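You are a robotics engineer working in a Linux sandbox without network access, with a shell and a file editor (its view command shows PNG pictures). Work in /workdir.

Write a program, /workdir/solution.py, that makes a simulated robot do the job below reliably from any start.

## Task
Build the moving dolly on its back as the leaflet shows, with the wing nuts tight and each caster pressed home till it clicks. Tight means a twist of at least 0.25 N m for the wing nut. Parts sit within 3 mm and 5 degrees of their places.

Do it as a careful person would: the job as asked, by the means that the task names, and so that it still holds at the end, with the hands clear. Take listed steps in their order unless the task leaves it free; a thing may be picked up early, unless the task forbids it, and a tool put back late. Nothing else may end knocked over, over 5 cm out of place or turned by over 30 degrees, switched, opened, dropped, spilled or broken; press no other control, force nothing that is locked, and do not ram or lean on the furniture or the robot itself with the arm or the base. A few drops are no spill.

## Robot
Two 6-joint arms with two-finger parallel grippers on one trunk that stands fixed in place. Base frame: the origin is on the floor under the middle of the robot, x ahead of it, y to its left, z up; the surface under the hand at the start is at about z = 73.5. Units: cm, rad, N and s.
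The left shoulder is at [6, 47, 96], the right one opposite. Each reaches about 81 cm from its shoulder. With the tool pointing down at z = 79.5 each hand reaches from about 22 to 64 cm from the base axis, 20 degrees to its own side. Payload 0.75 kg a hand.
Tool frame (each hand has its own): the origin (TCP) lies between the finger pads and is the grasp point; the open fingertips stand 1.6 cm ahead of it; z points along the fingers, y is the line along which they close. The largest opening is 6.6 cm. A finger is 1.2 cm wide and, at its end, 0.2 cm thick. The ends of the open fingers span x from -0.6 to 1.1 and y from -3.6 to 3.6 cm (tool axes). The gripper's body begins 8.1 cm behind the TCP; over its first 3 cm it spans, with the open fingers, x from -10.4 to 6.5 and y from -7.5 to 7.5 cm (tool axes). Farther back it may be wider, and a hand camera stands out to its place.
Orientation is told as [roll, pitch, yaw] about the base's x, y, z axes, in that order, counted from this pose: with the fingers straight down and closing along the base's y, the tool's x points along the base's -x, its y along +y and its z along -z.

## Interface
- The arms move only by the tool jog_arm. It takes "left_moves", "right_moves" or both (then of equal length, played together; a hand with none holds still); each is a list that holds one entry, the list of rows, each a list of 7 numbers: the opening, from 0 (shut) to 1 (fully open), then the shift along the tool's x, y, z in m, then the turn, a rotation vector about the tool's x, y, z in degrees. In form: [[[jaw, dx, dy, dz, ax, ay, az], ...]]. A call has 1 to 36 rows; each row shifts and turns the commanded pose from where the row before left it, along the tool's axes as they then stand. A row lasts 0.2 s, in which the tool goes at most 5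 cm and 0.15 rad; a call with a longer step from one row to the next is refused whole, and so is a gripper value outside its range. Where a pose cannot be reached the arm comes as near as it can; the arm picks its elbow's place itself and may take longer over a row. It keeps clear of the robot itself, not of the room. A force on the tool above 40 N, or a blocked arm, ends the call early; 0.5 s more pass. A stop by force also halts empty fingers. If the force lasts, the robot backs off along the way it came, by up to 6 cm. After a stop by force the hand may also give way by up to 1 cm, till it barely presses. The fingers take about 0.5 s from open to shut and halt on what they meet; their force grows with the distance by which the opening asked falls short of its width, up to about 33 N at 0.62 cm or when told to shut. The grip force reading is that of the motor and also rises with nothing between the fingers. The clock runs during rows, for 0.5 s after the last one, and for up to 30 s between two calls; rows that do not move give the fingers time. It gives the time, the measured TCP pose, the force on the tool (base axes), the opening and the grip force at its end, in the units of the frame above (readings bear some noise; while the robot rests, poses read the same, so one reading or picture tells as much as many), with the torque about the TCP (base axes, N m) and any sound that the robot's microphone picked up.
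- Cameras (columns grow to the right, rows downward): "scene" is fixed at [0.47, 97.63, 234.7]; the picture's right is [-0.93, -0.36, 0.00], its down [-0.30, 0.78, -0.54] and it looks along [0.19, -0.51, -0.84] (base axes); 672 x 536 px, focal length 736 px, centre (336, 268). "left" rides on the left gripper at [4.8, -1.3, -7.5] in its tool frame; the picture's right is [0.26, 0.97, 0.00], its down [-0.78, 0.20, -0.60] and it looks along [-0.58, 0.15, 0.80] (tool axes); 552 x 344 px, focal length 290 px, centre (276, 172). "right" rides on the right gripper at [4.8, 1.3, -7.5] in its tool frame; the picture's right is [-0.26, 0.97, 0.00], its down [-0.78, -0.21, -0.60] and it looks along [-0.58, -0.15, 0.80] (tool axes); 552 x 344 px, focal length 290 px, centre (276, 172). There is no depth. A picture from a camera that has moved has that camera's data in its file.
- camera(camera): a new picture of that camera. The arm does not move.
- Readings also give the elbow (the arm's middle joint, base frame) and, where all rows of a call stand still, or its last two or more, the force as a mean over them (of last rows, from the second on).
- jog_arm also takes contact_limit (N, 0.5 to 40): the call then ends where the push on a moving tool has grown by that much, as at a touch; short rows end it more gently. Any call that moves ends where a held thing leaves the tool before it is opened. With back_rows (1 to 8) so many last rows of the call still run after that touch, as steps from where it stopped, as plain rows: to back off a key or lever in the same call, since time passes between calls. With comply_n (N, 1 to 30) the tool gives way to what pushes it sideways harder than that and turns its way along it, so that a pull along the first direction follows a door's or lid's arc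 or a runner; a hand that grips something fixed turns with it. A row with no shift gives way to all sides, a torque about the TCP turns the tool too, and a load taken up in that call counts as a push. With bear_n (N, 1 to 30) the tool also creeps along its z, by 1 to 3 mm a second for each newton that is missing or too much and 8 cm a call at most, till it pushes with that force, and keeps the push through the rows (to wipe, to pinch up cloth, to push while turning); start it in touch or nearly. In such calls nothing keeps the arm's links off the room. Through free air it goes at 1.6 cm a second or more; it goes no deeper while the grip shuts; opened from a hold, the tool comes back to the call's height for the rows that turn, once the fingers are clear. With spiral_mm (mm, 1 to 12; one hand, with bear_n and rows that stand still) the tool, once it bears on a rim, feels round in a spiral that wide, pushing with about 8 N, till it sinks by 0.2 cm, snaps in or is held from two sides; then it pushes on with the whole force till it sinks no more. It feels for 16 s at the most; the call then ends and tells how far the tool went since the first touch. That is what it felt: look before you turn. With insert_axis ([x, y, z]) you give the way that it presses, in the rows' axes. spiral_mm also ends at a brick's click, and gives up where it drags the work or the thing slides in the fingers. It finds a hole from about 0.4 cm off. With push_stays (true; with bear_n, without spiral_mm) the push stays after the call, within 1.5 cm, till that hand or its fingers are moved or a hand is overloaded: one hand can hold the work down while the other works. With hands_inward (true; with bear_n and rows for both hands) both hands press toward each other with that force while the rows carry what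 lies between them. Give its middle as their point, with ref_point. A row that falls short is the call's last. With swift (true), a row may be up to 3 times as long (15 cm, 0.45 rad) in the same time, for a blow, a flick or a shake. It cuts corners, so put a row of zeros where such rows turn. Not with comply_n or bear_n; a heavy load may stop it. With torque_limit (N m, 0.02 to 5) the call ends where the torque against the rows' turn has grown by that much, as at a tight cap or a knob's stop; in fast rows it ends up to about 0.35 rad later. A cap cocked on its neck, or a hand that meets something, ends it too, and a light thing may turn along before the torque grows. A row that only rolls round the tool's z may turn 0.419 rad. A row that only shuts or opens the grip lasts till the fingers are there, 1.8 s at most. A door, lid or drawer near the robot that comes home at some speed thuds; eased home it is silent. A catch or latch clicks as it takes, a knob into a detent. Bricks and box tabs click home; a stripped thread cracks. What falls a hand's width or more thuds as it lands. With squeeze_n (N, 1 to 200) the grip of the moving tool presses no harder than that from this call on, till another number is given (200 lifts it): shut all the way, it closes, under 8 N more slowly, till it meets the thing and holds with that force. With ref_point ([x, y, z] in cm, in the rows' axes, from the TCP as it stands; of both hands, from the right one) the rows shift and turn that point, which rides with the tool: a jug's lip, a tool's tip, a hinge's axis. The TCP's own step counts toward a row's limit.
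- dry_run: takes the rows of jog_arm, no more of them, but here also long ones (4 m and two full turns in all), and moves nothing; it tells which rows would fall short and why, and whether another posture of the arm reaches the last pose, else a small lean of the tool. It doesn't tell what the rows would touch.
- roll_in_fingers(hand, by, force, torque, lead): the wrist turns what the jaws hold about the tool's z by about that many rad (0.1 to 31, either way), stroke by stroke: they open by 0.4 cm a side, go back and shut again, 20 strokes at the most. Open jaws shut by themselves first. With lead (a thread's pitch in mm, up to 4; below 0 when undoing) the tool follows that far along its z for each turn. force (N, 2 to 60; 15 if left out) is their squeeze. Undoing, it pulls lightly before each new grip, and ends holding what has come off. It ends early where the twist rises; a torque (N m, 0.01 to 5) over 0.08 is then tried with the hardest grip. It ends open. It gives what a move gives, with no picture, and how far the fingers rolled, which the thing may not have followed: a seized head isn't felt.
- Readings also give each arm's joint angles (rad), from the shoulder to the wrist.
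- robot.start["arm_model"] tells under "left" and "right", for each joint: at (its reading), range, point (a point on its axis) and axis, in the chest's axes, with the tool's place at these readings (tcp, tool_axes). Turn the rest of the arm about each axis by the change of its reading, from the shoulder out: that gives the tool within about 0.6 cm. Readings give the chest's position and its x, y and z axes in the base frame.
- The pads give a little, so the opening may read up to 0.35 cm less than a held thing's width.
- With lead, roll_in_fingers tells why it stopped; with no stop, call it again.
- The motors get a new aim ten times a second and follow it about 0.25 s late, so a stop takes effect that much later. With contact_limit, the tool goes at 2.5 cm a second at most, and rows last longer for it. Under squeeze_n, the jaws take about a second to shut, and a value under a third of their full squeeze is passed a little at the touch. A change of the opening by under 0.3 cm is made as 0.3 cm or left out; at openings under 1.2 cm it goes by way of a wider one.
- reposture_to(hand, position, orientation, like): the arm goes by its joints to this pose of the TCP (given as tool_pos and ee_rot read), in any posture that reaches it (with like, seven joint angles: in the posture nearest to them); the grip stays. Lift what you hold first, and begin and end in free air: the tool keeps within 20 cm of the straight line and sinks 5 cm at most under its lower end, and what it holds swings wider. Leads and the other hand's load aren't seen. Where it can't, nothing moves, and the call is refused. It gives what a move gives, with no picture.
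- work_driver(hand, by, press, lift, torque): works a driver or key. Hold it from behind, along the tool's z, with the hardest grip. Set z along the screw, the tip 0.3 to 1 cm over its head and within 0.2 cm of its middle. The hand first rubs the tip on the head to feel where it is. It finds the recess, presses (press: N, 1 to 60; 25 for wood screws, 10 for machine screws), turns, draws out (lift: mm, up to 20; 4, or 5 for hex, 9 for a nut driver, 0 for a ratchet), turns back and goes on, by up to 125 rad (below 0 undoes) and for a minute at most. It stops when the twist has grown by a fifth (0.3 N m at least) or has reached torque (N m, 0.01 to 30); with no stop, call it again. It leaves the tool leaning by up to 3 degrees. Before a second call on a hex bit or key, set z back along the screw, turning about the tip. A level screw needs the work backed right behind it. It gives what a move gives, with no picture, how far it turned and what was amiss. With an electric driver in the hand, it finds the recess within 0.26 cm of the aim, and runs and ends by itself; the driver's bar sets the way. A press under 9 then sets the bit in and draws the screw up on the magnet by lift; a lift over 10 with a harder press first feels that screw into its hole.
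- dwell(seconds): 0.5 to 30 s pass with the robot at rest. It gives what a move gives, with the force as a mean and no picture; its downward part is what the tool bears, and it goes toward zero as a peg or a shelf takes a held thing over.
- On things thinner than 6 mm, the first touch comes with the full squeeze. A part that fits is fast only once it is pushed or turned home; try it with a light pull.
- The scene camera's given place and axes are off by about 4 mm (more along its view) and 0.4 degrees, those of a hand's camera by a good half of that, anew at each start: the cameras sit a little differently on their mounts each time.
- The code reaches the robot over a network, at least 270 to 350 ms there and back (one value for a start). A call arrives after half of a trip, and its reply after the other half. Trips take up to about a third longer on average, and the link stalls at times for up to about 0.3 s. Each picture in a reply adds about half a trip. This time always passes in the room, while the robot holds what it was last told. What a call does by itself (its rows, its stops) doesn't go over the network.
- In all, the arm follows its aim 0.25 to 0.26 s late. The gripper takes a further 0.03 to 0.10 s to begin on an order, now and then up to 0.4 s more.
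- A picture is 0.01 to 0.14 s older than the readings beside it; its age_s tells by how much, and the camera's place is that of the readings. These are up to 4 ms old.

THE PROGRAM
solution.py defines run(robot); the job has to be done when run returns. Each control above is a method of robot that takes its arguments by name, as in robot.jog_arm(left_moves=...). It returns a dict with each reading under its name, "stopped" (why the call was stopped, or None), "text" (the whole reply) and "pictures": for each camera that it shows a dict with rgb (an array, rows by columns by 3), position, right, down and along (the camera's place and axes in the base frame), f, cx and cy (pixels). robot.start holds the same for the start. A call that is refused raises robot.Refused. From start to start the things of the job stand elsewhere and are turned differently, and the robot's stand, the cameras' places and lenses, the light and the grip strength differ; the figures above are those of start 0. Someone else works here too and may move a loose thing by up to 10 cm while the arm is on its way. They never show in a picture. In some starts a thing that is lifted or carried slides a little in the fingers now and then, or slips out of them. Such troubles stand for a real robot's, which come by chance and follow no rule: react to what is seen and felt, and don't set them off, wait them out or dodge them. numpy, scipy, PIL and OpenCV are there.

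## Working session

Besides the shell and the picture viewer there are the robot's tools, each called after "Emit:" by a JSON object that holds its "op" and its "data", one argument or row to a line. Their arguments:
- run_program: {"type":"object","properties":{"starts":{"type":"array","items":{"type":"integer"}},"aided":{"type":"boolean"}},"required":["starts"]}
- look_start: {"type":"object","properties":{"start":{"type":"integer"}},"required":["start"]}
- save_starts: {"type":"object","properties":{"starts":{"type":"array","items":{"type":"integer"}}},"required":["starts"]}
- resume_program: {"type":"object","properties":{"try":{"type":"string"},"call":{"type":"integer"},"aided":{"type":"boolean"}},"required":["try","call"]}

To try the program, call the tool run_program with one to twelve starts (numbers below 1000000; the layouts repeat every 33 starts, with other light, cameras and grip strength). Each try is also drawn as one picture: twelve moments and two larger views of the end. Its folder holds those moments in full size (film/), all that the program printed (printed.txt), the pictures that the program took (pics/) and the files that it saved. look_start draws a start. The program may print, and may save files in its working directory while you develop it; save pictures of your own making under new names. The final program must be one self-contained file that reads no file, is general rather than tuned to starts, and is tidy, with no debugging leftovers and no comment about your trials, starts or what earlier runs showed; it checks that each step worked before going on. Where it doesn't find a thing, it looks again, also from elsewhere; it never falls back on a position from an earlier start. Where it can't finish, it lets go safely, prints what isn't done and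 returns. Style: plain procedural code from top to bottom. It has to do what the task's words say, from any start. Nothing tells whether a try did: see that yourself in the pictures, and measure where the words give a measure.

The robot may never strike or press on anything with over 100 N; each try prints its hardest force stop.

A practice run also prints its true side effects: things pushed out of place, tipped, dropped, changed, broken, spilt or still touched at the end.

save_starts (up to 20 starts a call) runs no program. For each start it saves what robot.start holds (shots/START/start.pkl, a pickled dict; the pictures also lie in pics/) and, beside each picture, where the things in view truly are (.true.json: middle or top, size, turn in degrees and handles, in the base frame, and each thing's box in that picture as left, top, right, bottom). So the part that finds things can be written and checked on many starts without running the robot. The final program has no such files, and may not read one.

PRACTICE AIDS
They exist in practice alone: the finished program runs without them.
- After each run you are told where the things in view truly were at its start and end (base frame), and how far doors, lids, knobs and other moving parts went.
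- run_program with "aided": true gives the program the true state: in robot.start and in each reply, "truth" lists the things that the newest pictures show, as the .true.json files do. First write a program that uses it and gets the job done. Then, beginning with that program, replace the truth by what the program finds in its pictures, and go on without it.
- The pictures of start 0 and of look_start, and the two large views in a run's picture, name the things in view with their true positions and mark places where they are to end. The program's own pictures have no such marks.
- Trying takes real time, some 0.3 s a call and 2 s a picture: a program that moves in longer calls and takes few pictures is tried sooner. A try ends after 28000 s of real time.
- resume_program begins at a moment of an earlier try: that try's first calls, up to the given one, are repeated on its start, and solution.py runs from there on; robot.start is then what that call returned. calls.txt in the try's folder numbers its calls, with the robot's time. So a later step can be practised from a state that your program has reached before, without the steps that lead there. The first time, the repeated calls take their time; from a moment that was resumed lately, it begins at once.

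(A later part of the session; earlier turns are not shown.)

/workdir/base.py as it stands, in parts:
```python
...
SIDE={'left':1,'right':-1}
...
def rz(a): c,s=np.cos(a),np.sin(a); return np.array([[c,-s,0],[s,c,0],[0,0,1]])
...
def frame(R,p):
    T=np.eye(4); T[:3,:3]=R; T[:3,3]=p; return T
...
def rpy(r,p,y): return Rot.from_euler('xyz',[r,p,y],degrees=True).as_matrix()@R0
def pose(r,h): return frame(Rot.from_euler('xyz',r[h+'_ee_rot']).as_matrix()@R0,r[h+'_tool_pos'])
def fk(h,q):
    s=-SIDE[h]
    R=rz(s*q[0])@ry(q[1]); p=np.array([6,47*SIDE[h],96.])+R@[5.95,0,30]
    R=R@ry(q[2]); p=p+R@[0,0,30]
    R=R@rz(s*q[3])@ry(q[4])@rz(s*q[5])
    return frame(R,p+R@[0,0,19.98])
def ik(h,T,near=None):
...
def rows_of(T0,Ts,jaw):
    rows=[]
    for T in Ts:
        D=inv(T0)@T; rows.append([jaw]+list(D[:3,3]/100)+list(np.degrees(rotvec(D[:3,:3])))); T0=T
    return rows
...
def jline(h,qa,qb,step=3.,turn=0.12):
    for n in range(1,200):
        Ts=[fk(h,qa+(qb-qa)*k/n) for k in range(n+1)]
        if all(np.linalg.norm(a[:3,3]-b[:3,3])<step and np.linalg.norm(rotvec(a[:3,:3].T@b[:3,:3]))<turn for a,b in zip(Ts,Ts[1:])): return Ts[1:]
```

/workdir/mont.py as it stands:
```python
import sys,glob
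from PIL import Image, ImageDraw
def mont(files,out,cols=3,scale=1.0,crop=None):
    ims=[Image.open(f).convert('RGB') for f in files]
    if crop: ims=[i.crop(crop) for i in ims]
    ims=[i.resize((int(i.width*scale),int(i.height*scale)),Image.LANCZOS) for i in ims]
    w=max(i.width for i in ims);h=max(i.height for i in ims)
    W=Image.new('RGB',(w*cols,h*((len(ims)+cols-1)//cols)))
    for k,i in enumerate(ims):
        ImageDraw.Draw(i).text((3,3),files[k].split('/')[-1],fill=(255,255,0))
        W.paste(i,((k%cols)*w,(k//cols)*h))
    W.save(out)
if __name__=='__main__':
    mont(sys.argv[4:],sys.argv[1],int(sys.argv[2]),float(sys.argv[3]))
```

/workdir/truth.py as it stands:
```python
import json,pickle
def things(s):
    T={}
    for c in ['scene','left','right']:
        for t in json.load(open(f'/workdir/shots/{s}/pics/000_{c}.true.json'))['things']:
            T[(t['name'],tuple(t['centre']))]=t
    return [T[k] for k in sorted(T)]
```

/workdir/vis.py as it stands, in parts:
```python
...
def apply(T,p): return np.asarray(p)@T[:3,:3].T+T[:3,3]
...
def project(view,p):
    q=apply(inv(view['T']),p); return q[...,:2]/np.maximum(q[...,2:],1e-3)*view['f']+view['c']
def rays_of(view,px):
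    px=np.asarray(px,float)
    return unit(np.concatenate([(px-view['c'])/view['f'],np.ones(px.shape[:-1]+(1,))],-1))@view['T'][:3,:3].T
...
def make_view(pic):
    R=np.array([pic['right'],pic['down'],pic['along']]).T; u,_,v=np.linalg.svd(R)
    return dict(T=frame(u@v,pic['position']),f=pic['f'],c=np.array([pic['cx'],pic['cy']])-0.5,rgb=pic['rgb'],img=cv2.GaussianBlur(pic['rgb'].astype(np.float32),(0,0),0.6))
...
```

View /workdir/v/m.png

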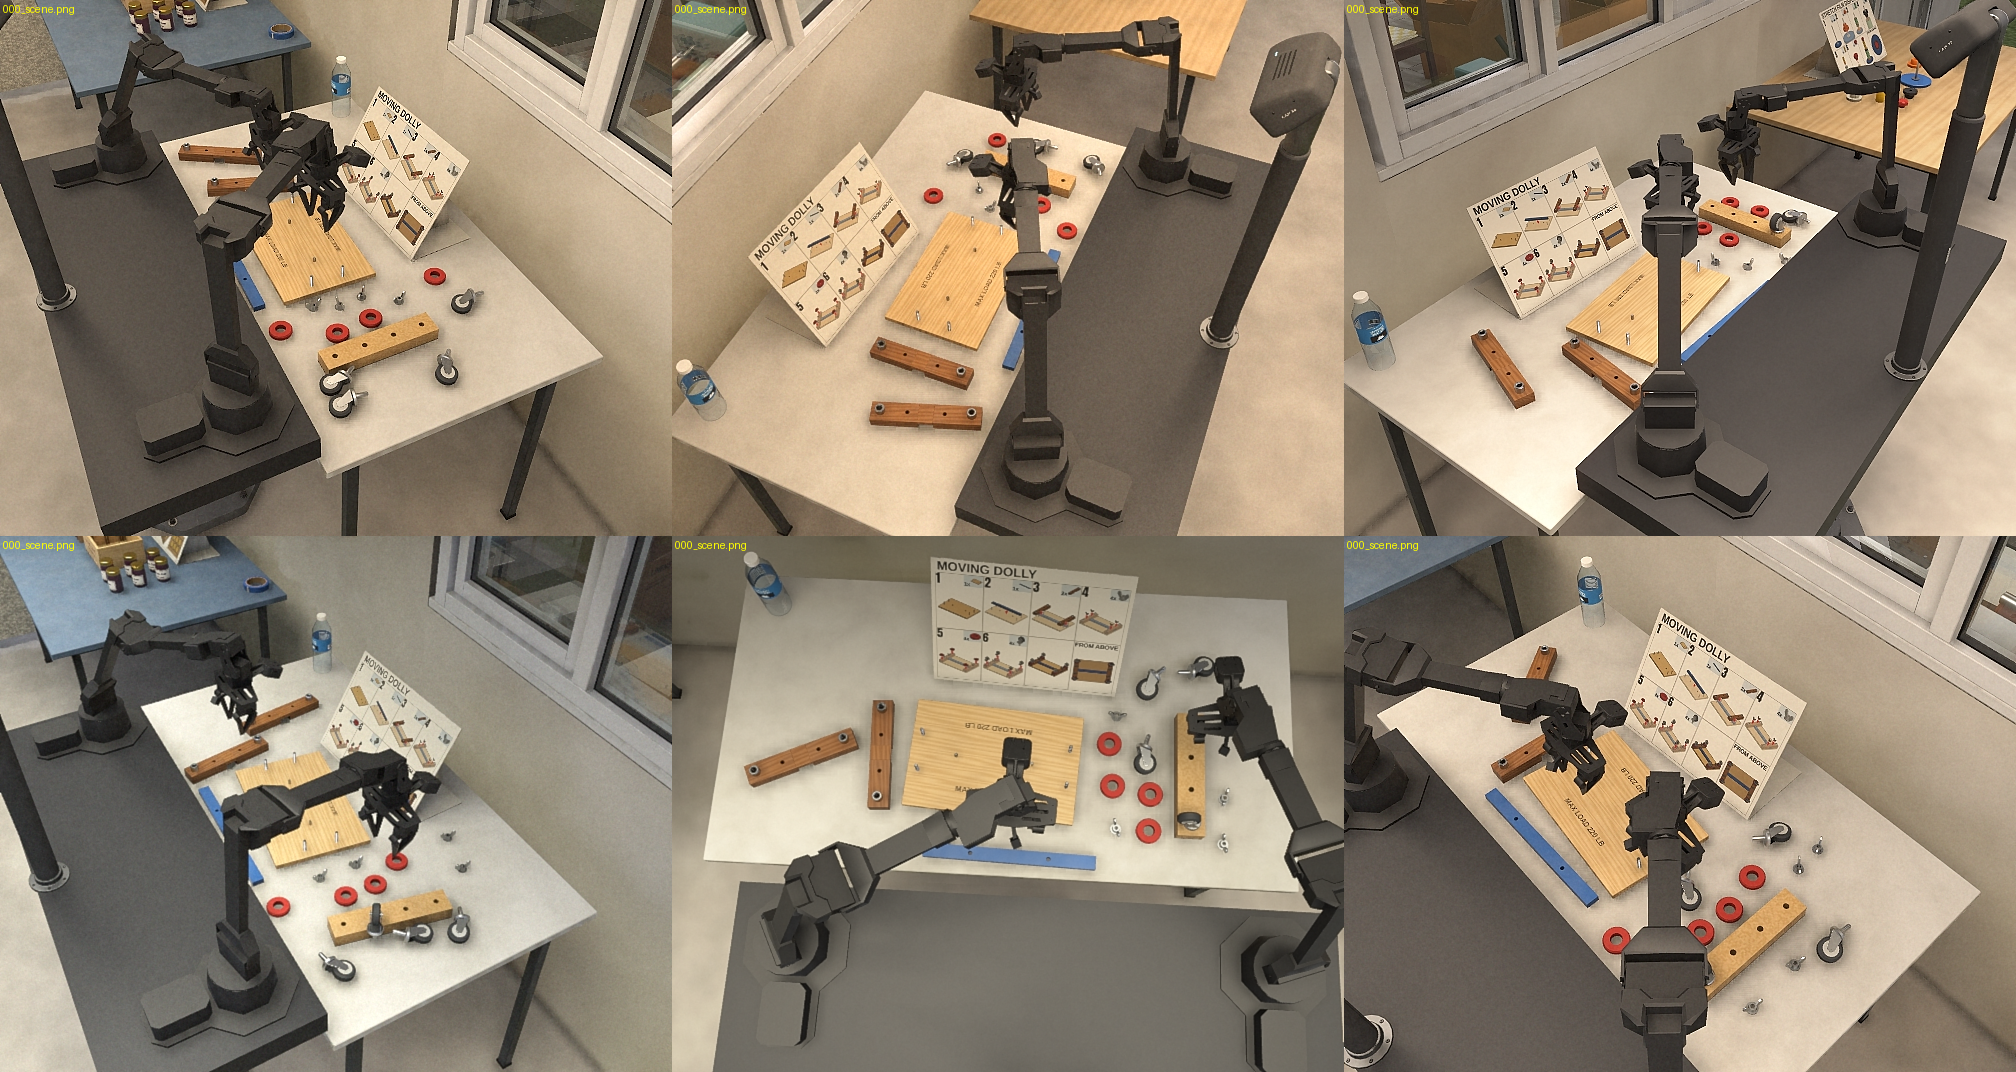

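```bash
cd /workdir && cat > t2.py <<'E'
from shapes import *
from truth import things
np.set_printoptions(precision=1,suppress=True,linewidth=200)
def V(s,c='scene'): return make_view(pickle.load(open(f'shots/{s}/start.pkl','rb'))['pictures'][c])
def onz(v,px,z):
    r=rays_of(v,px); e=v['T'][:3,3]; return e+r*(z-e[2])/r[2]
data={19:[(259,22),(466,41),(263,144),(443,160)],28:[(317,72),(466,177),(257,187),(384,284)],5:[(53,277),(191,142),(139,347),(245,228)],9:[(123,206),(250,146),(173,319),(293,246)]}
from scipy.optimize import least_squares
for s,px in data.items():
    v=V(s)
    def corners(p): return apply(frame(rz(p[2]),[p[0],p[1],73.5]),[(p[4],p[3],p[5]),(p[4],-p[3],p[5]),(0,p[3],0),(0,-p[3],0)])
    r=least_squares(lambda p:(project(v,corners(p))-px).ravel(),[60,0,0,20,10,25])
    print(s,r.x.round(2).tolist(),r.fun,[ (t['centre'],t['yaw']) for t in things(s) if t['name']=='dolly deck'])
for s,pxs in {19:[(68,346),(638,376)],1:[(320,428),(159,128)],13:[(326,483),(155,176)],5:[(284,505),(462,128)],9:[(233,464),(507,190)]}.items():
    print(s,[onz(V(s),p,83.3) for p in pxs])
for s,pxs in {19:[(32,324),(626,356),(615,64)],1:[(329,474),(602,357)],13:[(335,510),(596,375),(142,170)],5:[(254,91),(0,437)],9:[(207,529)]}.items():
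    print('table',s,[onz(V(s),p,73.5) for p in pxs])
for s,p in {19:(103,70),1:(341,110),13:(322,128),5:(40,408),9:(36,360),28:(249,82)}.items(): print('bottle',s,onz(V(s),p,73.5))
E
python3 t2.py
cat > t3.py <<'E'
from shapes import *
np.set_printoptions(precision=1,suppress=True,linewidth=200)
for run in ('005_start2','005_start22'):
  log=pickle.load(open(f'runs/{run}/log.pkl','rb')); prev={}
  for e in log:
    if e['kind']=='move':
        h=e['h']; q=ik(h,pose(e['r'],h)); qr=np.array(e['r'][h+'_joint angles'])[J]
        if h in prev and h=='left': print(h,(e['qc']).round(1),np.sign(e['qc']-prev[h]).astype(int),(e['qc']-q)*1000,(q-qr)*1000)
        prev[h]=e['qc']
E
python3 t3.py
```

```text
19 [68.2, 4.94, -0.04, 20.97, 14.87, 26.32] [ 0.1  0.4  0.2 -0.4 -0.2 -0.3 -0.3  0.2] [([48.6, 10.6, 76.1], -94.0)]
28 [58.81, 17.22, 0.06, 22.15, 22.04, 20.83] [ 1.5  3.1 -2.7 -3.9 -0.8 -4.   2.1  4.7] [([43.9, 15.4, 76.1], -96.0)]
5 [65.2, 14.39, -0.12, 23.91, 16.41, 21.34] [ 4.6 -4.9 -3.5  3.3 -4.   6.1  2.6 -4.4] [([43.9, 2.7, 76.1], -89.0)]
9 [63.93, 7.74, -0.1, 20.86, 14.24, 26.74] [-1.2  0.5  1.1 -0.3  1.2 -0.7 -1.   0.6] [([42.4, 6.1, 76.1], -85.0)]
19 [array([18.2, 60.3, 83.3]), array([ 19.1, -55. ,  83.3])]
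1 [array([ 18.4, -58.2,  83.3]), array([19.5, 60.3, 83.3])]
13 [array([ 16.8, -60.9,  83.3]), array([20.4, 49.3, 83.3])]
5 [array([17. , 60.2, 83.3]), array([ 17.8, -58.9,  83.3])]
9 [array([18.1, 58.5, 83.3]), array([ 20. , -61.3,  83.3])]
table 19 [array([23.7, 72.6, 73.5]), array([ 24.4, -56.6,  73.5]), array([ 94.6, -56.7,  73.5])]
table 1 [array([ 18.2, -62.5,  73.5]), array([ 87.3, -62. ,  73.5])]
table 13 [array([ 18.2, -61.9,  73.5]), array([ 87.6, -61.4,  73.5]), array([20.8, 68.1, 73.5])]
table 5 [array([ 86.6, -60.4,  73.5]), array([83.8, 68.5, 73.5])]
table 9 [array([17.9, 67. , 73.5])]
bottle 19 [85.7 65.7 73.5]
bottle 1 [80.6 60.9 73.5]
bottle 13 [81.5 62.2 73.5]
bottle 5 [80.1 59.1 73.5]
bottle 9 [81.3 57.8 73.5]
bottle 28 [79.3 71.  73.5]
left [ 1.   0.3  1.7  0.   1.  -0.9] [-1  1  1  1 -1 -1] [-3.3 10.4  1.   2.5  0.1 -4.7] [-0.2  0.3 -0.2  0.8  1.3 -0. ]
left [ 0.7 -0.1  2.3  0.2  0.4  0.1] [-1 -1  1  1 -1  1] [ -1.6  -2.8  -0.1 -17.   -0.6  21.6] [ 0.9  0.7 -0.3  0.2 -1.6  2.1]
left [ 1.   0.2  2.  -0.3  0.6  1.3] [ 1  1 -1 -1  1  1] [ -1.2  17.3 -16.8   0.9   5.7  -5.8] [ 0.8 -0.8  0.3 -0.8 -0.9  1.5]
left [ 0.8  0.4  1.4 -0.   1.5 -1.2] [-1  1 -1  1  1 -1] [ -3.1  16.8 -16.1  -1.8  10.4  -7.2] [-1.  -1.4  2.   1.6 -1.   1.1]
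left [ 0.6 -0.   2.   0.2  1.  -1.1] [-1 -1  1  1 -1  1] [  4.4 -10.3   6.8  -8.1  -9.7  18.6] [-1.8 -0.4 -1.5  1.9  0.5 -0.3]
left [ 1.  -0.1  2.1 -0.3  0.8  1. ] [ 1 -1  1 -1 -1  1] [ 7.8 -4.2  0.7 -8.7 -0.   9.5] [-0.3  0.3 -1.3 -0.9  1.3  2.8]
left [ 0.8  0.4  1.4 -0.1  1.2 -0.1] [-1  1 -1  1  1 -1] [  0.3  14.9 -17.7  -4.2   9.9  -1.6] [ 0.1  1.3 -2.5  1.5  1.9  0.3]
left [ 1.2  0.1  2.  -0.4  0.8  1.8] [ 1 -1  1 -1 -1  1] [ 2.4 -6.3  0.7 -0.4 -1.4  2.4] [-0.9 -0.2 -0.4 -0.2 -0.2 -0.1]
left [ 0.7  0.2  1.7  0.   1.2 -1.3] [-1  1 -1  1  1 -1] [  1.2  17.6 -19.4  -5.8  11.8  -1.2] [-0.8 -0.7 -0.2  1.5  0.9  0.8]
left [0.8 0.6 1.1 0.2 1.6 1.8] [ 1  1 -1  1  1  1] [  5.2  14.  -14.1  -3.    6.8   7.1] [-0.4  0.6 -2.3 -0.5  0.3  0.1]
left [ 0.9  0.2  1.8 -0.   1.   1.1] [ 1 -1  1 -1 -1 -1] [  2.  -12.9   7.7  -5.3  -4.9  -4.7] [ 0.6  0.7 -1.4 -0.7  3.4  0.8]
left [ 0.8 -0.   2.2 -0.2  0.5 -0.3] [-1 -1  1 -1 -1 -1] [ -0.8  -9.3   6.9 -15.4  -5.7   4.2] [ 0.7 -0.7  0.5 -0.8 -0.7  2.9]
left [ 1.   0.3  2.  -0.6  0.6  2. ] [ 1  1 -1 -1  1  1] [ 1.6 14.2  4.8 -8.9  1.1  3. ] [ 0.7  0.1  0.4 -2.4 -1.7  1.7]
left [ 1.   0.6  1.4 -0.1  1.3 -1.4] [ 1  1 -1  1  1 -1] [ 2.7 14.3  7.8  1.  -3.   2.5] [-1.1  0.2 -0.8  1.5  0.5 -0.6]
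left [ 0.8  0.6  1.2 -0.   1.3  0.9] [-1  1 -1  1 -1  1] [-4.5  7.9 -6.4 -4.4  0.6  4.3] [ 0.4 -0.6  0.3 -0.4 -1.3  0.9]
left [ 0.9  1.   0.8 -0.   1.4  0.9] [ 1  1 -1  1  1  1] [ -0.4   3.3  17.8  -3.1 -10.8   0. ] [ 1.5 -0.9  1.6 -1.9 -1.4  2. ]
left [-0.  -0.4  2.1 -0.   1.4 -0. ] [-1 -1  1  0 -1 -1] [ 15.2  10.1  -2.2 -19.5  -3.3  21.1] [ 0.8 -0.3 -1.   0.5  1.3 -0.1]
left [ 0.8  0.4  1.5  0.   1.  -1. ] [-1  1  1  1 -1 -1] [-4.6 10.   5.3  1.2 -2.9 -3.7] [ 0.5 -1.   0.9  0.4 -1.9  1.7]
left [ 0.6  0.1  2.1  0.4  0.5 -0.2] [-1 -1  1  1 -1  1] [-10.3 -10.5   6.9  -6.5  -8.3  -0.5] [ 1.2 -1.3 -0.3 -1.1 -0.2  3.6]
left [ 0.8  0.2  1.9 -0.2  0.6  1. ] [ 1  1 -1 -1  1  1] [  5.3   7.9  -1.9 -25.4   2.5  18.4] [-1.4 -0.1 -1.3  2.3  0.  -0.6]
left [ 0.7  0.6  1.2 -0.1  1.5 -1.3] [-1  1 -1  1  1 -1] [-0.1 10.2 -6.5 -8.1  5.  -1.4] [-0.5 -0.4 -0.3  0.1 -0.7  1.6]
left [ 0.5  0.1  1.8  0.2  1.1 -1.2] [-1 -1  1  1 -1  1] [ -4.8 -13.8   2.8  -3.5  -2.4   6.7] [ 0.5 -0.9  0.1 -0.1  0.2  1.8]
left [ 0.8 -0.   2.  -0.2  0.8  0.7] [ 1 -1  1 -1 -1  1] [  8.9  -9.3   0.5 -19.7   4.2  12.1] [ 0.1 -0.5  0.2 -1.6  1.4  2.8]
left [ 0.7  0.5  1.2 -0.1  1.3 -0.2] [-1  1 -1  1  1 -1] [  2.1  17.2 -30.4 -12.3  20.7   5.4] [ 0.5 -1.1  1.   0.7 -2.1 -1.5]
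left [ 1.   0.1  1.9 -0.3  0.8  1.5] [ 1 -1  1 -1 -1  1] [ 5.  -9.8 -0.1 -6.5  0.2  6.7] [-0.3 -0.8  1.5 -1.8 -1.   1.7]
left [ 0.6  0.3  1.5  0.   1.2 -1.4] [-1  1 -1  1  1 -1] [ -2.3   8.9 -12.6  -8.    8.1   0.8] [-0.9  1.5 -0.5  1.9  0.5  1.6]
left [0.7 0.8 0.8 0.2 1.7 1.8] [ 1  1 -1  1  1  1] [  4.8   8.5 -12.5  -6.2   6.9   6.9] [ 1.3 -1.3  2.8 -1.  -1.7  0.7]
left [0.8 0.3 1.6 0.  1.1 1. ] [ 1 -1  1 -1 -1 -1] [  2.1 -21.5  12.3 -12.3  -7.9  -1.4] [-0.1 -0.1  0.5 -0.6 -0.   1. ]
left [ 0.7  0.1  2.  -0.   0.5 -0.6] [-1 -1  1 -1 -1 -1] [  0.8 -12.1   3.4 -21.3  -5.2   8.9] [ 0.7 -1.3  1.2  0.2  0.2  0.5]
left [ 0.8  0.4  1.8 -0.5  0.6  1.8] [ 1  1 -1 -1  1  1] [  5.6  11.7   5.2 -14.2   2.9  12.4] [ 0.2 -0.  -0.5  0.8  2.2  0.8]
left [ 0.9  0.7  1.2 -0.1  1.4 -1.5] [ 1  1 -1  1  1 -1] [ 3.2 14.9  1.5 -4.8 -3.3  1.3] [-0.3  0.6 -2.9 -0.7  2.5 -0.3]
left [ 0.7  0.8  0.8 -0.   1.5  0.8] [-1  1 -1  1  1  1] [ -0.6  14.7 -24.8  -8.7  11.6   3.7] [-0.2 -0.9  2.2 -0.3 -3.2  1.5]
left [ 0.9  1.   0.8 -0.   1.4  0.9] [ 1  1 -1  1 -1  1] [ -0.3   1.9  21.9  -3.2 -13.5   3.1] [ 1.4  0.6 -2.5 -1.8  1.3  1. ]
left [-0.  -0.4  2.1 -0.   1.4 -0. ] [-1 -1  1  0 -1 -1] [ 20.2   9.   -6.1 -19.6   3.6  26.3] [ 0.8 -1.2 -0.1  0.6  0.4  1.7]
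```

```bash
cd /workdir && python3 -c "
from shapes import *
from truth import things
np.set_printoptions(precision=1,suppress=True,linewidth=200)
o=[]
for s in range(33):
    tr=things(s); d=[t for t in tr if t['name']=='dolly spine'][0]; D=[t for t in tr if t['name']=='dolly deck'][0]
    o.append((d['centre'][0],d['centre'][1],d['yaw'],s,D['centre'][0],D['yaw'],min((t['centre'][0],t['name'][-4:]) for t in tr if t['name'] in('wing nut','bumper ring','stem caster'))))
for x in sorted(o)[:22]: print(x)
"
cat > ex4.py <<'E'
def run(robot):
    np.set_printoptions(precision=1,suppress=True,linewidth=170)
    log=[dict(kind='start',r=robot.start)]
    cmd={h:pose(robot.start,h) for h in SIDE}; last={'r':robot.start}
    def play(h,Ts,jaw=1.0,tag=''):
        while Ts:
            r=robot.jog_arm(**{h+'_moves':[rows_of(cmd[h],Ts[:36],jaw)]}); cmd[h]=Ts[:36][-1]; Ts=Ts[36:]
            if r['stopped'] or 'out of reach' in r['text']: print(r['text'][-300:]); cmd[h]=pose(r,h); break
        last['r']=r; r.pop('truth',0)
        log.append(dict(kind='move',h=h,cmd=cmd[h],r=r,tag=tag))
        return r
    def go(h,T,tag=''): return play(h,jline(h,ik(h,cmd[h]),ik(h,T)),1.0,tag)
    def snap(h):
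        r=robot.camera(camera=h); log.append(dict(kind='pic',h=h,r=r,at=last['r']))
    go('right',frame(rpy(0,0,0),[30,-47,100]))
    h='left'
    for p in ([42,18,90],[50,12,90]):
        T=frame(rpy(0,0,-40),p)
        go(h,T,'arrive')
        for k in range(3): play(h,[cmd[h]],tag='rest')
        q=ik(h,T)
        for sgn,n in ((1,12),(-1,20),(1,10)):
            for k in range(n):
                q=q+sgn*0.004*np.array([1,1,-1,1,1,1]); play(h,[fk(h,q)],tag='stair')
        for k in range(2): play(h,[cmd[h]],tag='rest')
        for ax in range(3):
            for d in (.2,.2,.2,.2,.2,-.2,-.2,-.2,-.2,-.2):
                T=cmd[h].copy(); T[ax,3]+=d; play(h,[T],tag='step%d'%ax)
    for p,yaw in (([34,20,100],180),([34,10,92],170),([38,15,100],130),([32,25,90],120)):
        for y in (yaw,-yaw,yaw-50,50-yaw):
            T=frame(rpy(0,0,y),p); q=ik(h,T)
            if q is not None and abs(q[5])<2.8: go(h,T); snap(h); break
    pickle.dump(log,open('log.pkl','wb'))
E
cat base.py ex4.py > solution.py
```

```text
Traceback (most recent call last):
  File "<string>", line 7, in <module>
    tr=things(s); d=[t for t in tr if t['name']=='dolly spine'][0]; D=[t for t in tr if t['name']=='dolly deck'][0]
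                    ~~~~~~~~~~~~~~~~~~~~~~~~~~~~~~~~~~~~~~~~~~~^^^
IndexError: list index out of range
```

Emit:
{"op": "run_program", "data": {
  "starts": [17,24],
  "aided": true
}}

```text
start 17: the program ran to its end; ended at 195 s after 166 calls; force stops 0; side effects: none; picture: runs/006_start17/film.png
truly, at the start (base frame, cm): dolly deck middle [36.1, -0.3, 76.1], turned -91.0 degrees; dolly spine middle [18.4, 1.7, 74.3], turned -90.0 degrees; dolly rail middle [39.2, 26.4, 75.7], turned 96.0 degrees; dolly rail middle [31.2, 37.9, 75.7], turned -76.0 degrees; bumper ring middle [21.0, -33.4, 74.2], turned -73.0 degrees; bumper ring middle [29.2, -33.8, 74.2], turned -101.0 degrees; bumper ring middle [44.9, -33.8, 74.2], turned -89.0 degrees; bumper ring middle [67.1, -36.1, 74.2], turned -48.0 degrees; wing nut middle [25.0, -26.2, 74.7], turned 4.0 degrees; stem caster middle [26.4, -42.0, 78.6], turned 90.0 degrees; wing nut middle [32.6, -25.1, 74.7], turned -78.0 degrees; stem caster middle [34.8, -51.5, 75.1], turned -17.0 degrees; stem caster middle [23.9, -53.2, 75.1], turned 180.0 degrees; wing nut middle [55.3, -30.5, 74.7], turned 55.0 degrees; stem caster middle [46.0, -55.2, 75.1], turned 175.0 degrees; caster stand middle [37.5, -43.0, 75.2], turned -90.0 degrees
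truly, at the end (base frame, cm): dolly deck middle [36.1, -0.3, 76.1], turned -91.0 degrees; dolly spine middle [18.4, 1.7, 74.3], turned -90.0 degrees; dolly rail middle [39.2, 26.4, 75.7], turned 96.0 degrees; dolly rail middle [31.2, 37.9, 75.7], turned -76.0 degrees; bumper ring middle [21.0, -33.4, 74.2], turned -73.0 degrees; bumper ring middle [29.2, -33.8, 74.2], turned -101.0 degrees; bumper ring middle [44.9, -33.8, 74.2], turned -89.0 degrees; bumper ring middle [67.1, -36.1, 74.2], turned -48.0 degrees; wing nut middle [25.0, -26.2, 74.7], turned 4.0 degrees; stem caster middle [26.4, -42.0, 78.6], turned 90.0 degrees; wing nut middle [32.6, -25.1, 74.7], turned -78.0 degrees; stem caster middle [34.8, -51.5, 75.1], turned -17.0 degrees; wing nut middle [48.9, -25.2, 74.7], turned -74.0 degrees; stem caster middle [23.9, -53.2, 75.1], turned 180.0 degrees; wing nut middle [55.3, -30.5, 74.7], turned 55.0 degrees; stem caster middle [46.0, -55.2, 75.1], turned 175.0 degrees

start 24: the program ran to its end; ended at 202 s after 166 calls; force stops 0; side effects: none; picture: runs/006_start24/film.png
truly, at the start (base frame, cm): dolly deck middle [37.9, -0.8, 76.1], turned -84.0 degrees; dolly spine middle [19.0, 0.2, 74.3], turned -91.0 degrees; dolly rail middle [32.1, 26.4, 75.7], turned 90.0 degrees; dolly rail middle [37.6, 39.9, 75.7], turned -63.0 degrees; bumper ring middle [27.5, -33.8, 74.2], turned -85.0 degrees; bumper ring middle [64.3, -37.7, 74.2], turned 151.0 degrees; bumper ring middle [35.6, -33.4, 74.2], turned -84.0 degrees; bumper ring middle [50.4, -34.2, 74.2], turned -90.0 degrees; wing nut middle [19.7, -29.0, 74.7], turned -87.0 degrees; stem caster middle [47.8, -52.2, 75.1], turned -170.0 degrees; wing nut middle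 [38.4, -24.7, 74.7], turned 10.0 degrees; stem caster middle [26.7, -52.9, 75.1], turned 72.0 degrees; wing nut middle [54.4, -27.1, 74.7], turned 8.0 degrees; stem caster middle [42.6, -37.5, 75.2], turned -121.0 degrees; wing nut middle [46.0, -24.6, 74.7], turned -89.0 degrees; stem caster middle [69.7, -27.5, 75.1], turned 79.0 degrees
truly, at the end (base frame, cm): dolly deck middle [37.9, -0.8, 76.1], turned -84.0 degrees; dolly spine middle [19.0, 0.2, 74.3], turned -91.0 degrees; dolly rail middle [32.1, 26.4, 75.7], turned 90.0 degrees; dolly rail middle [37.6, 39.9, 75.7], turned -63.0 degrees; bumper ring middle [27.5, -33.8, 74.2], turned -85.0 degrees; bumper ring middle [64.3, -37.7, 74.2], turned 151.0 degrees; bumper ring middle [35.6, -33.4, 74.2], turned -84.0 degrees; bumper ring middle [50.4, -34.2, 74.2], turned -90.0 degrees; wing nut middle [19.7, -29.0, 74.7], turned -87.0 degrees; stem caster middle [47.8, -52.2, 75.1], turned -170.0 degrees; wing nut middle [38.4, -24.7, 74.7], turned 10.0 degrees; stem caster middle [26.7, -52.9, 75.1], turned 72.0 degrees; wing nut middle [54.4, -27.1, 74.7], turned 8.0 degrees; stem caster middle [42.6, -37.5, 75.2], turned -121.0 degrees; wing nut middle [46.0, -24.6, 74.7], turned -89.0 degrees; stem caster middle [69.7, -27.5, 75.1], turned 79.0 degrees
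```

```bash
cd /workdir && cat > t3.py <<'E'
from shapes import *
np.set_printoptions(precision=1,suppress=True,linewidth=200)
log=pickle.load(open(f'runs/006_start17/log.pkl','rb')); q0=None
for e in log:
    if e['kind']=='move' and e['h']=='left' and e['tag']:
        h=e['h']; P=pose(e['r'],h); q=ik(h,P); qc=ik(h,e['cmd'])
        if e['tag']=='arrive':
            if q0 is not None: break
            q0=qc; p0=e['cmd'][:3,3]
        print(e['tag'],e['r']['time'],((qc-q0)*1000).round(),((q-q0)*1000).round(),(e['cmd'][:3,3]-p0)*10,(P[:3,3]-p0)*10,np.array(e['r']['left_force']))
E
python3 t3.py; ls runs/006_start17/pics; python3 mont.py v/m.png 4 0.9 runs/006_start17/pics/1*left.png runs/006_start24/pics/1*left.png
```

```text
arrive 4.2 [0. 0. 0. 0. 0. 0.] [-3. 17. -2.  9.  1.  3.] [0. 0. 0.] [-0.8  0.1 -7.2] [ 7.8 -6.  -1.5]
rest 5.2 [0. 0. 0. 0. 0. 0.] [-2. 15. -0.  7. -1.  3.] [0. 0. 0.] [-0.9  0.1 -6.8] [ 6.5 -5.1 -1.7]
rest 6.4 [0. 0. 0. 0. 0. 0.] [-2. 15. -0.  7. -0.  3.] [0. 0. 0.] [-0.9  0.1 -6.7] [ 5.9 -3.7 -1. ]
rest 7.5 [0. 0. 0. 0. 0. 0.] [-1. 14. -0.  7.  0.  3.] [0. 0. 0.] [-1.1  0.  -6.5] [ 5.8 -5.1 -1.2]
stair 8.6 [ 4.  4. -4.  4.  4.  4.] [ 1. 14. -0.  9. -0. -1.] [-1.5 -2.1 -0.7] [-2.  -1.1 -6.6] [ 1.8  0.  -2.8]
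stair 9.7 [ 8.  8. -8.  8.  8.  8.] [ 5. 13. -1. 10.  2.  1.] [-3.  -4.3 -1.4] [-3.3 -2.6 -5.9] [ 4.9 -3.5 -0.1]
stair 10.8 [ 12.  12. -12.  12.  12.  12.] [ 9. 14. -4. 18.  9.  3.] [-4.5 -6.4 -2.2] [-5.7 -4.9 -5. ] [-3.6  3.  -2.6]
stair 11.9 [ 16.  16. -16.  16.  16.  16.] [11. 14. -7. 26. 11. 10.] [-6.1 -8.5 -2.9] [-7.1 -7.2 -4.5] [-3.5  2.5 -0.9]
stair 12.9 [ 20.  20. -20.  20.  20.  20.] [ 18.  13. -11.  26.  14.  15.] [ -7.6 -10.6  -3.6] [ -8.8 -10.   -3.1] [-2.9  2.2 -0.6]
stair 14.0 [ 24.  24. -24.  24.  24.  24.] [ 20.  13. -13.  30.  16.  15.] [ -9.2 -12.7  -4.3] [ -9.4 -11.5  -2.4] [-3.9  3.1 -0.6]
stair 15.1 [ 28.  28. -28.  28.  28.  28.] [ 25.  19. -21.  30.  24.  28.] [-10.7 -14.8  -5. ] [-10.9 -13.6  -3. ] [-6.4  5.5 -0.6]
stair 16.1 [ 32.  32. -32.  32.  32.  32.] [ 29.  19. -21.  35.  24.  30.] [-12.3 -16.9  -5.7] [-12.7 -15.8  -2.9] [-4.5  3.8  1. ]
stair 17.2 [ 36.  36. -36.  36.  36.  36.] [ 34.  27. -29.  38.  32.  32.] [-13.9 -19.   -6.5] [-14.2 -17.9  -4.1] [-5.3  4.8  0.2]
stair 18.3 [ 40.  40. -40.  40.  40.  40.] [ 37.  29. -31.  43.  34.  32.] [-15.5 -21.   -7.2] [-15.7 -19.9  -4.6] [-3.8  3.3  0.5]
stair 19.4 [ 44.  44. -44.  44.  44.  44.] [ 39.  38. -44.  51.  47.  36.] [-17.2 -23.1  -7.9] [-16.6 -22.1  -4.9] [-5.6  5.5  0.9]
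stair 20.5 [ 48.  48. -48.  48.  48.  48.] [ 44.  38. -44.  53.  47.  37.] [-18.8 -25.1  -8.6] [-18.3 -24.2  -4.9] [-3.7  3.6  0.4]
stair 21.6 [ 44.  44. -44.  44.  44.  44.] [ 44.  38. -45.  53.  47.  37.] [-17.2 -23.1  -7.9] [-18.2 -24.3  -4.9] [-4.8  4.4  0.6]
stair 22.6 [ 40.  40. -40.  40.  40.  40.] [ 39.  38. -45.  53.  48.  33.] [-15.5 -21.   -7.2] [-16.8 -22.8  -4.8] [-1.1  0.2  1. ]
stair 23.7 [ 36.  36. -36.  36.  36.  36.] [ 36.  38. -35.  45.  34.  32.] [-13.9 -19.   -6.5] [-15.1 -20.3  -7.8] [ 4.9 -4.   0.1]
stair 24.7 [ 32.  32. -32.  32.  32.  32.] [ 31.  37. -30.  45.  30.  28.] [-12.3 -16.9  -5.7] [-14.1 -17.9  -8.4] [ 5.5 -5.2 -0.5]
stair 25.8 [ 28.  28. -28.  28.  28.  28.] [ 28.  38. -31.  38.  32.  26.] [-10.7 -14.8  -5. ] [-12.2 -15.8  -8.6] [ 4.5 -3.4  0. ]
stair 26.9 [ 24.  24. -24.  24.  24.  24.] [ 24.  37. -24.  34.  23.  25.] [ -9.2 -12.7  -4.3] [-11.  -13.7 -10.5] [ 8.1 -7.  -1.2]
stair 28.0 [ 20.  20. -20.  20.  20.  20.] [ 18.  36. -22.  34.  21.  18.] [ -7.6 -10.6  -3.6] [ -9.1 -11.4 -10.3] [ 6.6 -6.5 -1.8]
stair 29.1 [ 16.  16. -16.  16.  16.  16.] [ 15.  32. -21.  30.  23.  10.] [-6.1 -8.5 -2.9] [-8.  -9.7 -8.5] [ 7.6 -6.7 -0.6]
stair 30.1 [ 12.  12. -12.  12.  12.  12.] [ 11.  30. -20.  25.  22.  10.] [-4.5 -6.4 -2.2] [-6.3 -7.5 -8.3] [ 7.1 -6.1 -0.7]
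stair 31.2 [ 8.  8. -8.  8.  8.  8.] [ 10.  25. -15.  17.  16.   6.] [-3.  -4.3 -1.4] [-5.  -5.7 -7.4] [ 7.8 -6.4 -1.4]
stair 32.3 [ 4.  4. -4.  4.  4.  4.] [ 4. 19. -5. 15.  4.  2.] [-1.5 -2.1 -0.7] [-3.2 -3.1 -7.4] [ 7.3 -6.1 -1.6]
stair 33.4 [0. 0. 0. 0. 0. 0.] [-1. 16. -3. 15.  3. -3.] [0. 0. 0.] [-2.  -1.4 -6.6] [ 8.  -5.8 -0.6]
stair 34.5 [-4. -4.  4. -4. -4. -4.] [-6. 15. -2. 12.  2. -6.] [1.5 2.1 0.7] [-0.2  1.  -6.4] [ 7.2 -6.3 -1.3]
stair 35.5 [-8. -8.  8. -8. -8. -8.] [ -8.   8.   6.  -0.  -6. -13.] [2.9 4.3 1.5] [ 1.4  3.7 -5.3] [ 6.6 -6.3 -0.9]
stair 36.6 [-12. -12.  12. -12. -12. -12.] [-14.   7.   8.  -0.  -7. -14.] [4.4 6.4 2.2] [ 3.   5.9 -5.2] [ 6.8 -5.4 -1.9]
stair 37.7 [-16. -16.  16. -16. -16. -16.] [-17.   4.   9.  -2.  -8. -23.] [5.8 8.6 2.9] [ 4.1  7.5 -4.3] [ 8.1 -6.4 -1.5]
stair 38.8 [-20. -20.  20. -20. -20. -20.] [-20.  -3.  17.  -7. -21. -26.] [ 7.2 10.8  3.7] [ 5.8  8.6 -3.2] [ 8.8 -6.  -0.9]
stair 39.9 [-24. -24.  24. -24. -24. -24.] [-25.  -7.  21.  -7. -24. -29.] [ 8.7 12.9  4.4] [ 6.9 11.  -2.8] [ 5.8 -5.  -1.5]
stair 40.9 [-28. -28.  28. -28. -28. -28.] [-27. -12.  26. -17. -27. -32.] [10.  15.1  5.1] [ 8.2 13.5 -1.8] [ 7.  -5.6 -1. ]
stair 42.0 [-32. -32.  32. -32. -32. -32.] [-33. -14.  27. -17. -28. -36.] [11.4 17.3  5.9] [10.  15.8 -1.1] [ 6.5 -5.1 -1.3]
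stair 43.1 [-28. -28.  28. -28. -28. -28.] [-31. -14.  28. -18. -31. -35.] [10.  15.1  5.1] [ 9.7 15.  -1.2] [ 7.1 -5.1 -0.1]
stair 44.1 [-24. -24.  24. -24. -24. -24.] [-28. -14.  28. -17. -28. -33.] [ 8.7 12.9  4.4] [ 8.4 14.  -1.2] [-0.7  0.3 -2.6]
stair 45.4 [-20. -20.  20. -20. -20. -20.] [-23. -15.  24.  -9. -21. -29.] [ 7.2 10.8  3.7] [ 6.  11.1  0.3] [-2.4  0.6 -1.5]
stair 46.5 [-16. -16.  16. -16. -16. -16.] [-19. -16.  24.  -9. -21. -25.] [5.8 8.6 2.9] [4.8 9.8 0.5] [ 0.4  0.2 -0.8]
stair 47.6 [-12. -12.  12. -12. -12. -12.] [-16. -15.  19.  -5. -13. -16.] [4.4 6.4 2.2] [3.3 8.  1.7] [-4.6  4.1 -1.6]
stair 48.6 [-8. -8.  8. -8. -8. -8.] [-10. -15.  15.   0. -12. -14.] [2.9 4.3 1.5] [1.9 4.5 2.8] [-5.8  4.1 -0.4]
stair 49.8 [-4. -4.  4. -4. -4. -4.] [ -6. -14.  14.   2. -11. -11.] [1.5 2.1 0.7] [0.3 2.6 2.6] [-4.3  3.5  0.3]
stair 50.9 [0. 0. 0. 0. 0. 0.] [-3. -6.  5.  4. -1. -8.] [0. 0. 0.] [-0.3  0.9  1.6] [-5.1  4.8 -0.8]
stair 51.9 [ 4.  4. -4.  4.  4.  4.] [ 2. -3.  3.  8. -2.  3.] [-1.5 -2.1 -0.7] [-1.8 -1.6  0.6] [-5.7  4.9  0. ]
stair 53.0 [ 8.  8. -8.  8.  8.  8.] [ 5. -2.  3. 13. -2.  3.] [-3.  -4.3 -1.4] [-3.2 -3.5  0.3] [-4.5  3.6 -0.7]
rest 54.0 [ 8.  8. -8.  8.  8.  8.] [ 6. -2.  3. 13. -2.  3.] [-3.  -4.3 -1.4] [-3.3 -3.7  0.4] [-4.8  2.7  0.6]
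rest 55.1 [ 8.  8. -8.  8.  8.  8.] [ 6. -2.  2. 13. -2.  3.] [-3.  -4.3 -1.4] [-3.2 -3.8  0.4] [-4.2  2.4 -0.9]
step0 56.2 [  5.  13. -16.   8.  11.   5.] [ 6.  3. -5. 13. -0.  3.] [-1.  -4.3 -1.4] [-2.2 -4.7  0. ] [-5.5  4.6 -1. ]
step0 57.2 [  3.  18. -24.   8.  15.   3.] [  4.  11. -18.  13.  12.   2.] [ 1.  -4.3 -1.4] [-0.9 -4.9  0. ] [-6.   4.1 -0.5]
step0 58.3 [ -0.  23. -33.   8.  18.   0.] [  0.  15. -26.  13.  17.  -2.] [ 3.  -4.3 -1.4] [ 1.4 -4.4  0.4] [-7.   4.4 -1. ]
step0 59.3 [ -3.  28. -41.   8.  21.  -3.] [ -1.  22. -35.  13.  18.  -4.] [ 5.  -4.3 -1.4] [ 3.4 -4.9 -0.5] [-5.9  3.8 -1.7]
step0 60.4 [ -5.  33. -50.   8.  25.  -5.] [ -3.  25. -40.  13.  21.  -5.] [ 7.  -4.3 -1.4] [ 4.5 -4.9 -0.1] [-6.4  4.2 -0.9]
step0 61.6 [ -3.  28. -41.   8.  21.  -3.] [ -3.  25. -41.  13.  21.  -5.] [ 5.  -4.3 -1.4] [ 4.6 -4.9 -0.1] [-1.8  2.1 -0.3]
step0 62.7 [ -0.  23. -33.   8.  18.   0.] [ -3.  25. -40.  13.  21.  -5.] [ 3.  -4.3 -1.4] [ 4.5 -4.9 -0.2] [ 2.1 -1.4  1. ]
step0 63.8 [  3.  18. -24.   8.  15.   3.] [ -2.  26. -34.  15.  22.  -6.] [ 1.  -4.3 -1.4] [ 2.5 -4.1 -2.3] [ 4.1 -3.   1.2]
step0 64.8 [  5.  13. -16.   8.  11.   5.] [  0.  25. -26.  15.  20.  -3.] [-1.  -4.3 -1.4] [ 0.3 -3.8 -4.2] [ 5.  -3.7  0.6]
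step0 65.9 [ 8.  8. -8.  8.  8.  8.] [  4.  24. -18.  14.  17.  -0.] [-3.  -4.3 -1.4] [-2.5 -4.1 -6.2] [ 5.6 -5.5 -0.2]
step1 67.0 [ 5.  4. -1.  8.  5.  5.] [  5.  24. -12.  15.  12.   2.] [-3.  -2.3 -1.4] [-3.5 -3.8 -7.6] [ 6.7 -5.9  0.5]
step1 68.1 [ 1. -0.  5.  8.  3.  1.] [ 4. 21. -2. 14.  9.  1.] [-3.  -0.3 -1.4] [-4.9 -1.8 -9. ] [ 6.6 -6.9 -1.3]
step1 69.1 [-2. -4. 12.  8.  0. -2.] [-0. 15.  5. 14.  8. -3.] [-3.   1.7 -1.4] [-4.9  0.5 -8.2] [ 7.5 -6.3 -1.4]
step1 70.2 [-5. -8. 18.  8. -2. -6.] [-4. 11. 11. 14.  6. -7.] [-3.   3.7 -1.4] [-4.6  2.8 -8.2] [ 6.2 -5.5 -1.4]
step1 71.3 [ -9. -12.  25.   8.  -5.  -9.] [-6.  7. 17. 14.  2. -9.] [-3.   5.7 -1.4] [-4.9  3.8 -7.9] [ 7.1 -6.3 -1.6]
step1 72.3 [-5. -8. 18.  8. -2. -6.] [-6.  7. 17. 14.  3. -9.] [-3.   3.7 -1.4] [-4.9  3.8 -7.8] [ 1.5 -0.9 -1.7]
step1 73.4 [-2. -4. 12.  8.  0. -2.] [-6.  5. 15. 14.  3. -9.] [-3.   1.7 -1.4] [-4.4  3.4 -6.7] [-1.9  1.8 -3.2]
step1 74.5 [ 1. -0.  5.  8.  3.  1.] [-4.  5. 14. 17.  2. -7.] [-3.  -0.3 -1.4] [-4.9  2.1 -6.3] [-2.6  1.  -2.5]
step1 75.6 [ 5.  4. -1.  8.  5.  5.] [ 0.  5.  8. 17.  2. -6.] [-3.  -2.3 -1.4] [-4.4 -0.6 -4.4] [-3.6  3.1 -0.4]
step1 76.6 [ 8.  8. -8.  8.  8.  8.] [ 5.  6.  2. 17.  3. -1.] [-3.  -4.3 -1.4] [-4.6 -3.4 -3.2] [-3.4  2.8 -0.7]
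step2 77.7 [  8.   6. -11.   8.  14.   8.] [ 5.  6. -3. 17.  7. -0.] [-3.  -4.3  0.6] [-4.3 -3.8 -1.8] [-3.8  3.4 -1. ]
step2 78.7 [  8.   3. -14.   8.  19.   8.] [ 6.  6. -9. 17. 17.  0.] [-3.  -4.3  2.6] [-4.5 -3.9 -0.2] [-2.9  1.9 -2.1]
step2 79.8 [  8.   1. -18.   8.  25.   8.] [ 5.  5. -8. 17. 18. -0.] [-3.  -4.3  4.6] [-4.5 -3.5  0.1] [-2.1  0.7 -2.4]
step2 80.8 [  8.  -1. -21.   8.  30.   8.] [  5.   5. -11.  18.  23.  -1.] [-3.  -4.3  6.6] [-4.8 -3.3  0.8] [-1.   1.3 -2.8]
step2 81.9 [  8.  -4. -24.   8.  36.   8.] [  4.   6. -17.  19.  33.  -1.] [-3.  -4.3  8.6] [-4.8 -3.3  2.3] [-1.5  1.5 -2.9]
step2 83.0 [  8.  -1. -21.   8.  30.   8.] [  4.   5. -18.  19.  34.  -1.] [-3.  -4.3  6.6] [-4.8 -3.3  2.6] [-1.   0.1 -1.3]
step2 84.3 [  8.   1. -18.   8.  25.   8.] [  4.   5. -18.  19.  32.  -2.] [-3.  -4.3  4.6] [-4.5 -3.5  2.8] [ 0.4 -1.2 -0.7]
step2 85.3 [  8.   3. -14.   8.  19.   8.] [  5.   4. -17.  18.  22.  -1.] [-3.  -4.3  2.6] [-3.2 -4.8  2.9] [ 2.4 -3.1  1. ]
step2 86.4 [  8.   6. -11.   8.  14.   8.] [  5.   4. -16.  18.  17.  -1.] [-3.  -4.3  0.6] [-2.7 -5.2  2.5] [ 3.3 -1.4  3.1]
step2 87.5 [ 8.  8. -8.  8.  8.  8.] [  5.   4. -12.  18.  13.  -1.] [-3.  -4.3 -1.4] [-3.1 -5.1  1.4] [ 1.8 -2.7  2.2]
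000_left.json
000_left.png
000_right.json
000_right.png
000_scene.json
000_scene.png
188_left.json
188_left.png
190_left.json
190_left.png
192_left.json
192_left.png
196_left.json
196_left.png
```

View /workdir/v/m.png

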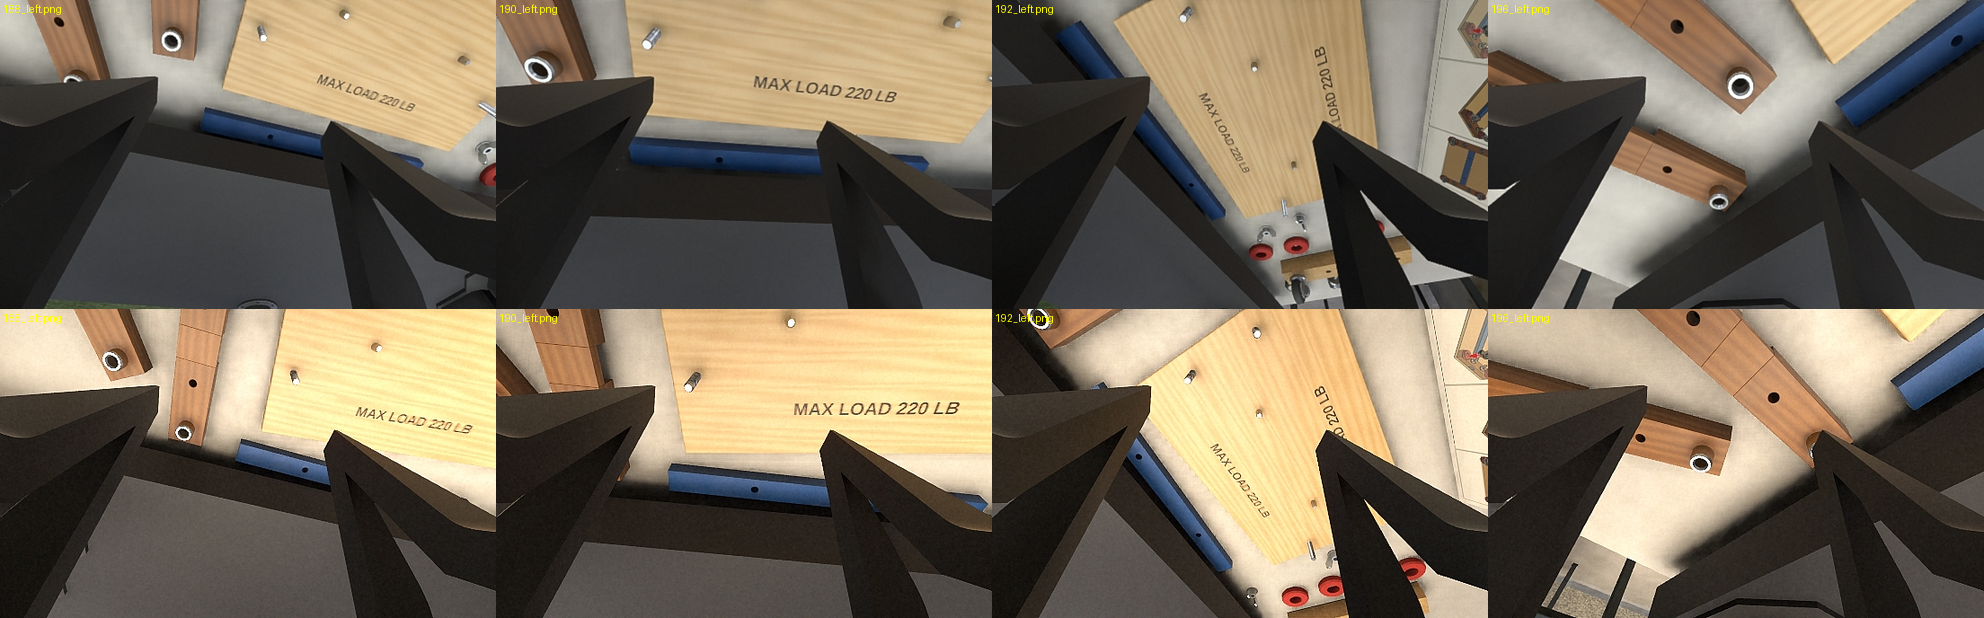

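```bash
cd /workdir && python3 -c "
from shapes import *
from truth import things
np.set_printoptions(precision=1,suppress=True,linewidth=200)
o=[]
for s in range(33):
    tr=things(s); d=[t for t in tr if t['name']=='dolly spine']; D=[t for t in tr if t['name']=='dolly deck'][0]
    if not d: print(s,'no spine'); continue
    d=d[0]
    o.append((d['centre'][0],d['centre'][1],d['yaw'],s,D['centre'][0],D['yaw'],min((t['centre'][0],t['name'][-4:]) for t in tr if t['name'] in('wing nut','bumper ring','stem caster'))))
for x in sorted(o)[:26]: print(x)
"
```

```text
7 no spine
(18.4, 1.7, -90.0, 17, 36.1, -91.0, (21.0, 'ring'))
(19.0, 0.2, -91.0, 24, 37.9, -84.0, (19.7, ' nut'))
(21.6, 11.6, -91.0, 11, 43.8, -86.0, (23.0, ' nut'))
(21.7, -9.6, -90.0, 2, 43.2, -90.0, (24.3, 'ring'))
(21.7, -3.6, -89.0, 21, 43.5, -84.0, (24.4, 'ring'))
(21.7, 2.2, -90.0, 20, 42.6, -84.0, (23.5, ' nut'))
(22.0, -2.1, -90.0, 25, 40.8, -88.0, (23.8, 'ring'))
(22.1, 4.9, -93.0, 30, 42.4, -94.0, (23.4, ' nut'))
(22.5, 11.0, -93.0, 6, 42.9, -81.0, (23.1, ' nut'))
(22.6, -0.1, -93.0, 9, 42.4, -85.0, (24.1, ' nut'))
(22.8, -4.2, -89.0, 27, 43.2, -88.0, (24.9, 'ster'))
(22.8, 2.3, -91.0, 13, 43.1, -98.0, (23.4, 'ring'))
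(22.8, 3.7, -94.0, 10, 42.5, -87.0, (24.8, 'ring'))
(22.8, 4.4, -91.0, 1, 41.1, -91.0, (24.2, 'ring'))
(22.9, 0.3, -89.0, 0, 41.8, -87.0, (22.5, ' nut'))
(23.2, 3.7, -95.0, 18, 44.5, -92.0, (26.7, 'ster'))
(23.3, 9.2, -92.0, 4, 41.6, -91.0, (25.1, ' nut'))
(23.4, 10.8, -87.0, 14, 41.6, -91.0, (24.4, 'ring'))
(23.5, 4.0, -86.0, 5, 43.9, -89.0, (24.5, 'ring'))
(23.9, -5.8, -83.0, 15, 44.1, -86.0, (24.1, 'ster'))
(23.9, -1.3, -95.0, 8, 42.0, -90.0, (24.7, 'ring'))
(24.1, 4.8, -95.0, 26, 42.1, -90.0, (24.3, ' nut'))
(24.3, 3.7, -89.0, 29, 41.0, -90.0, (26.3, 'ring'))
(25.9, 18.5, -90.0, 28, 43.9, -96.0, (24.3, 'ring'))
(26.3, 14.2, -92.0, 16, 44.8, -94.0, (23.3, ' nut'))
(26.6, 0.1, -89.0, 23, 48.2, -84.0, (29.3, ' nut'))
```

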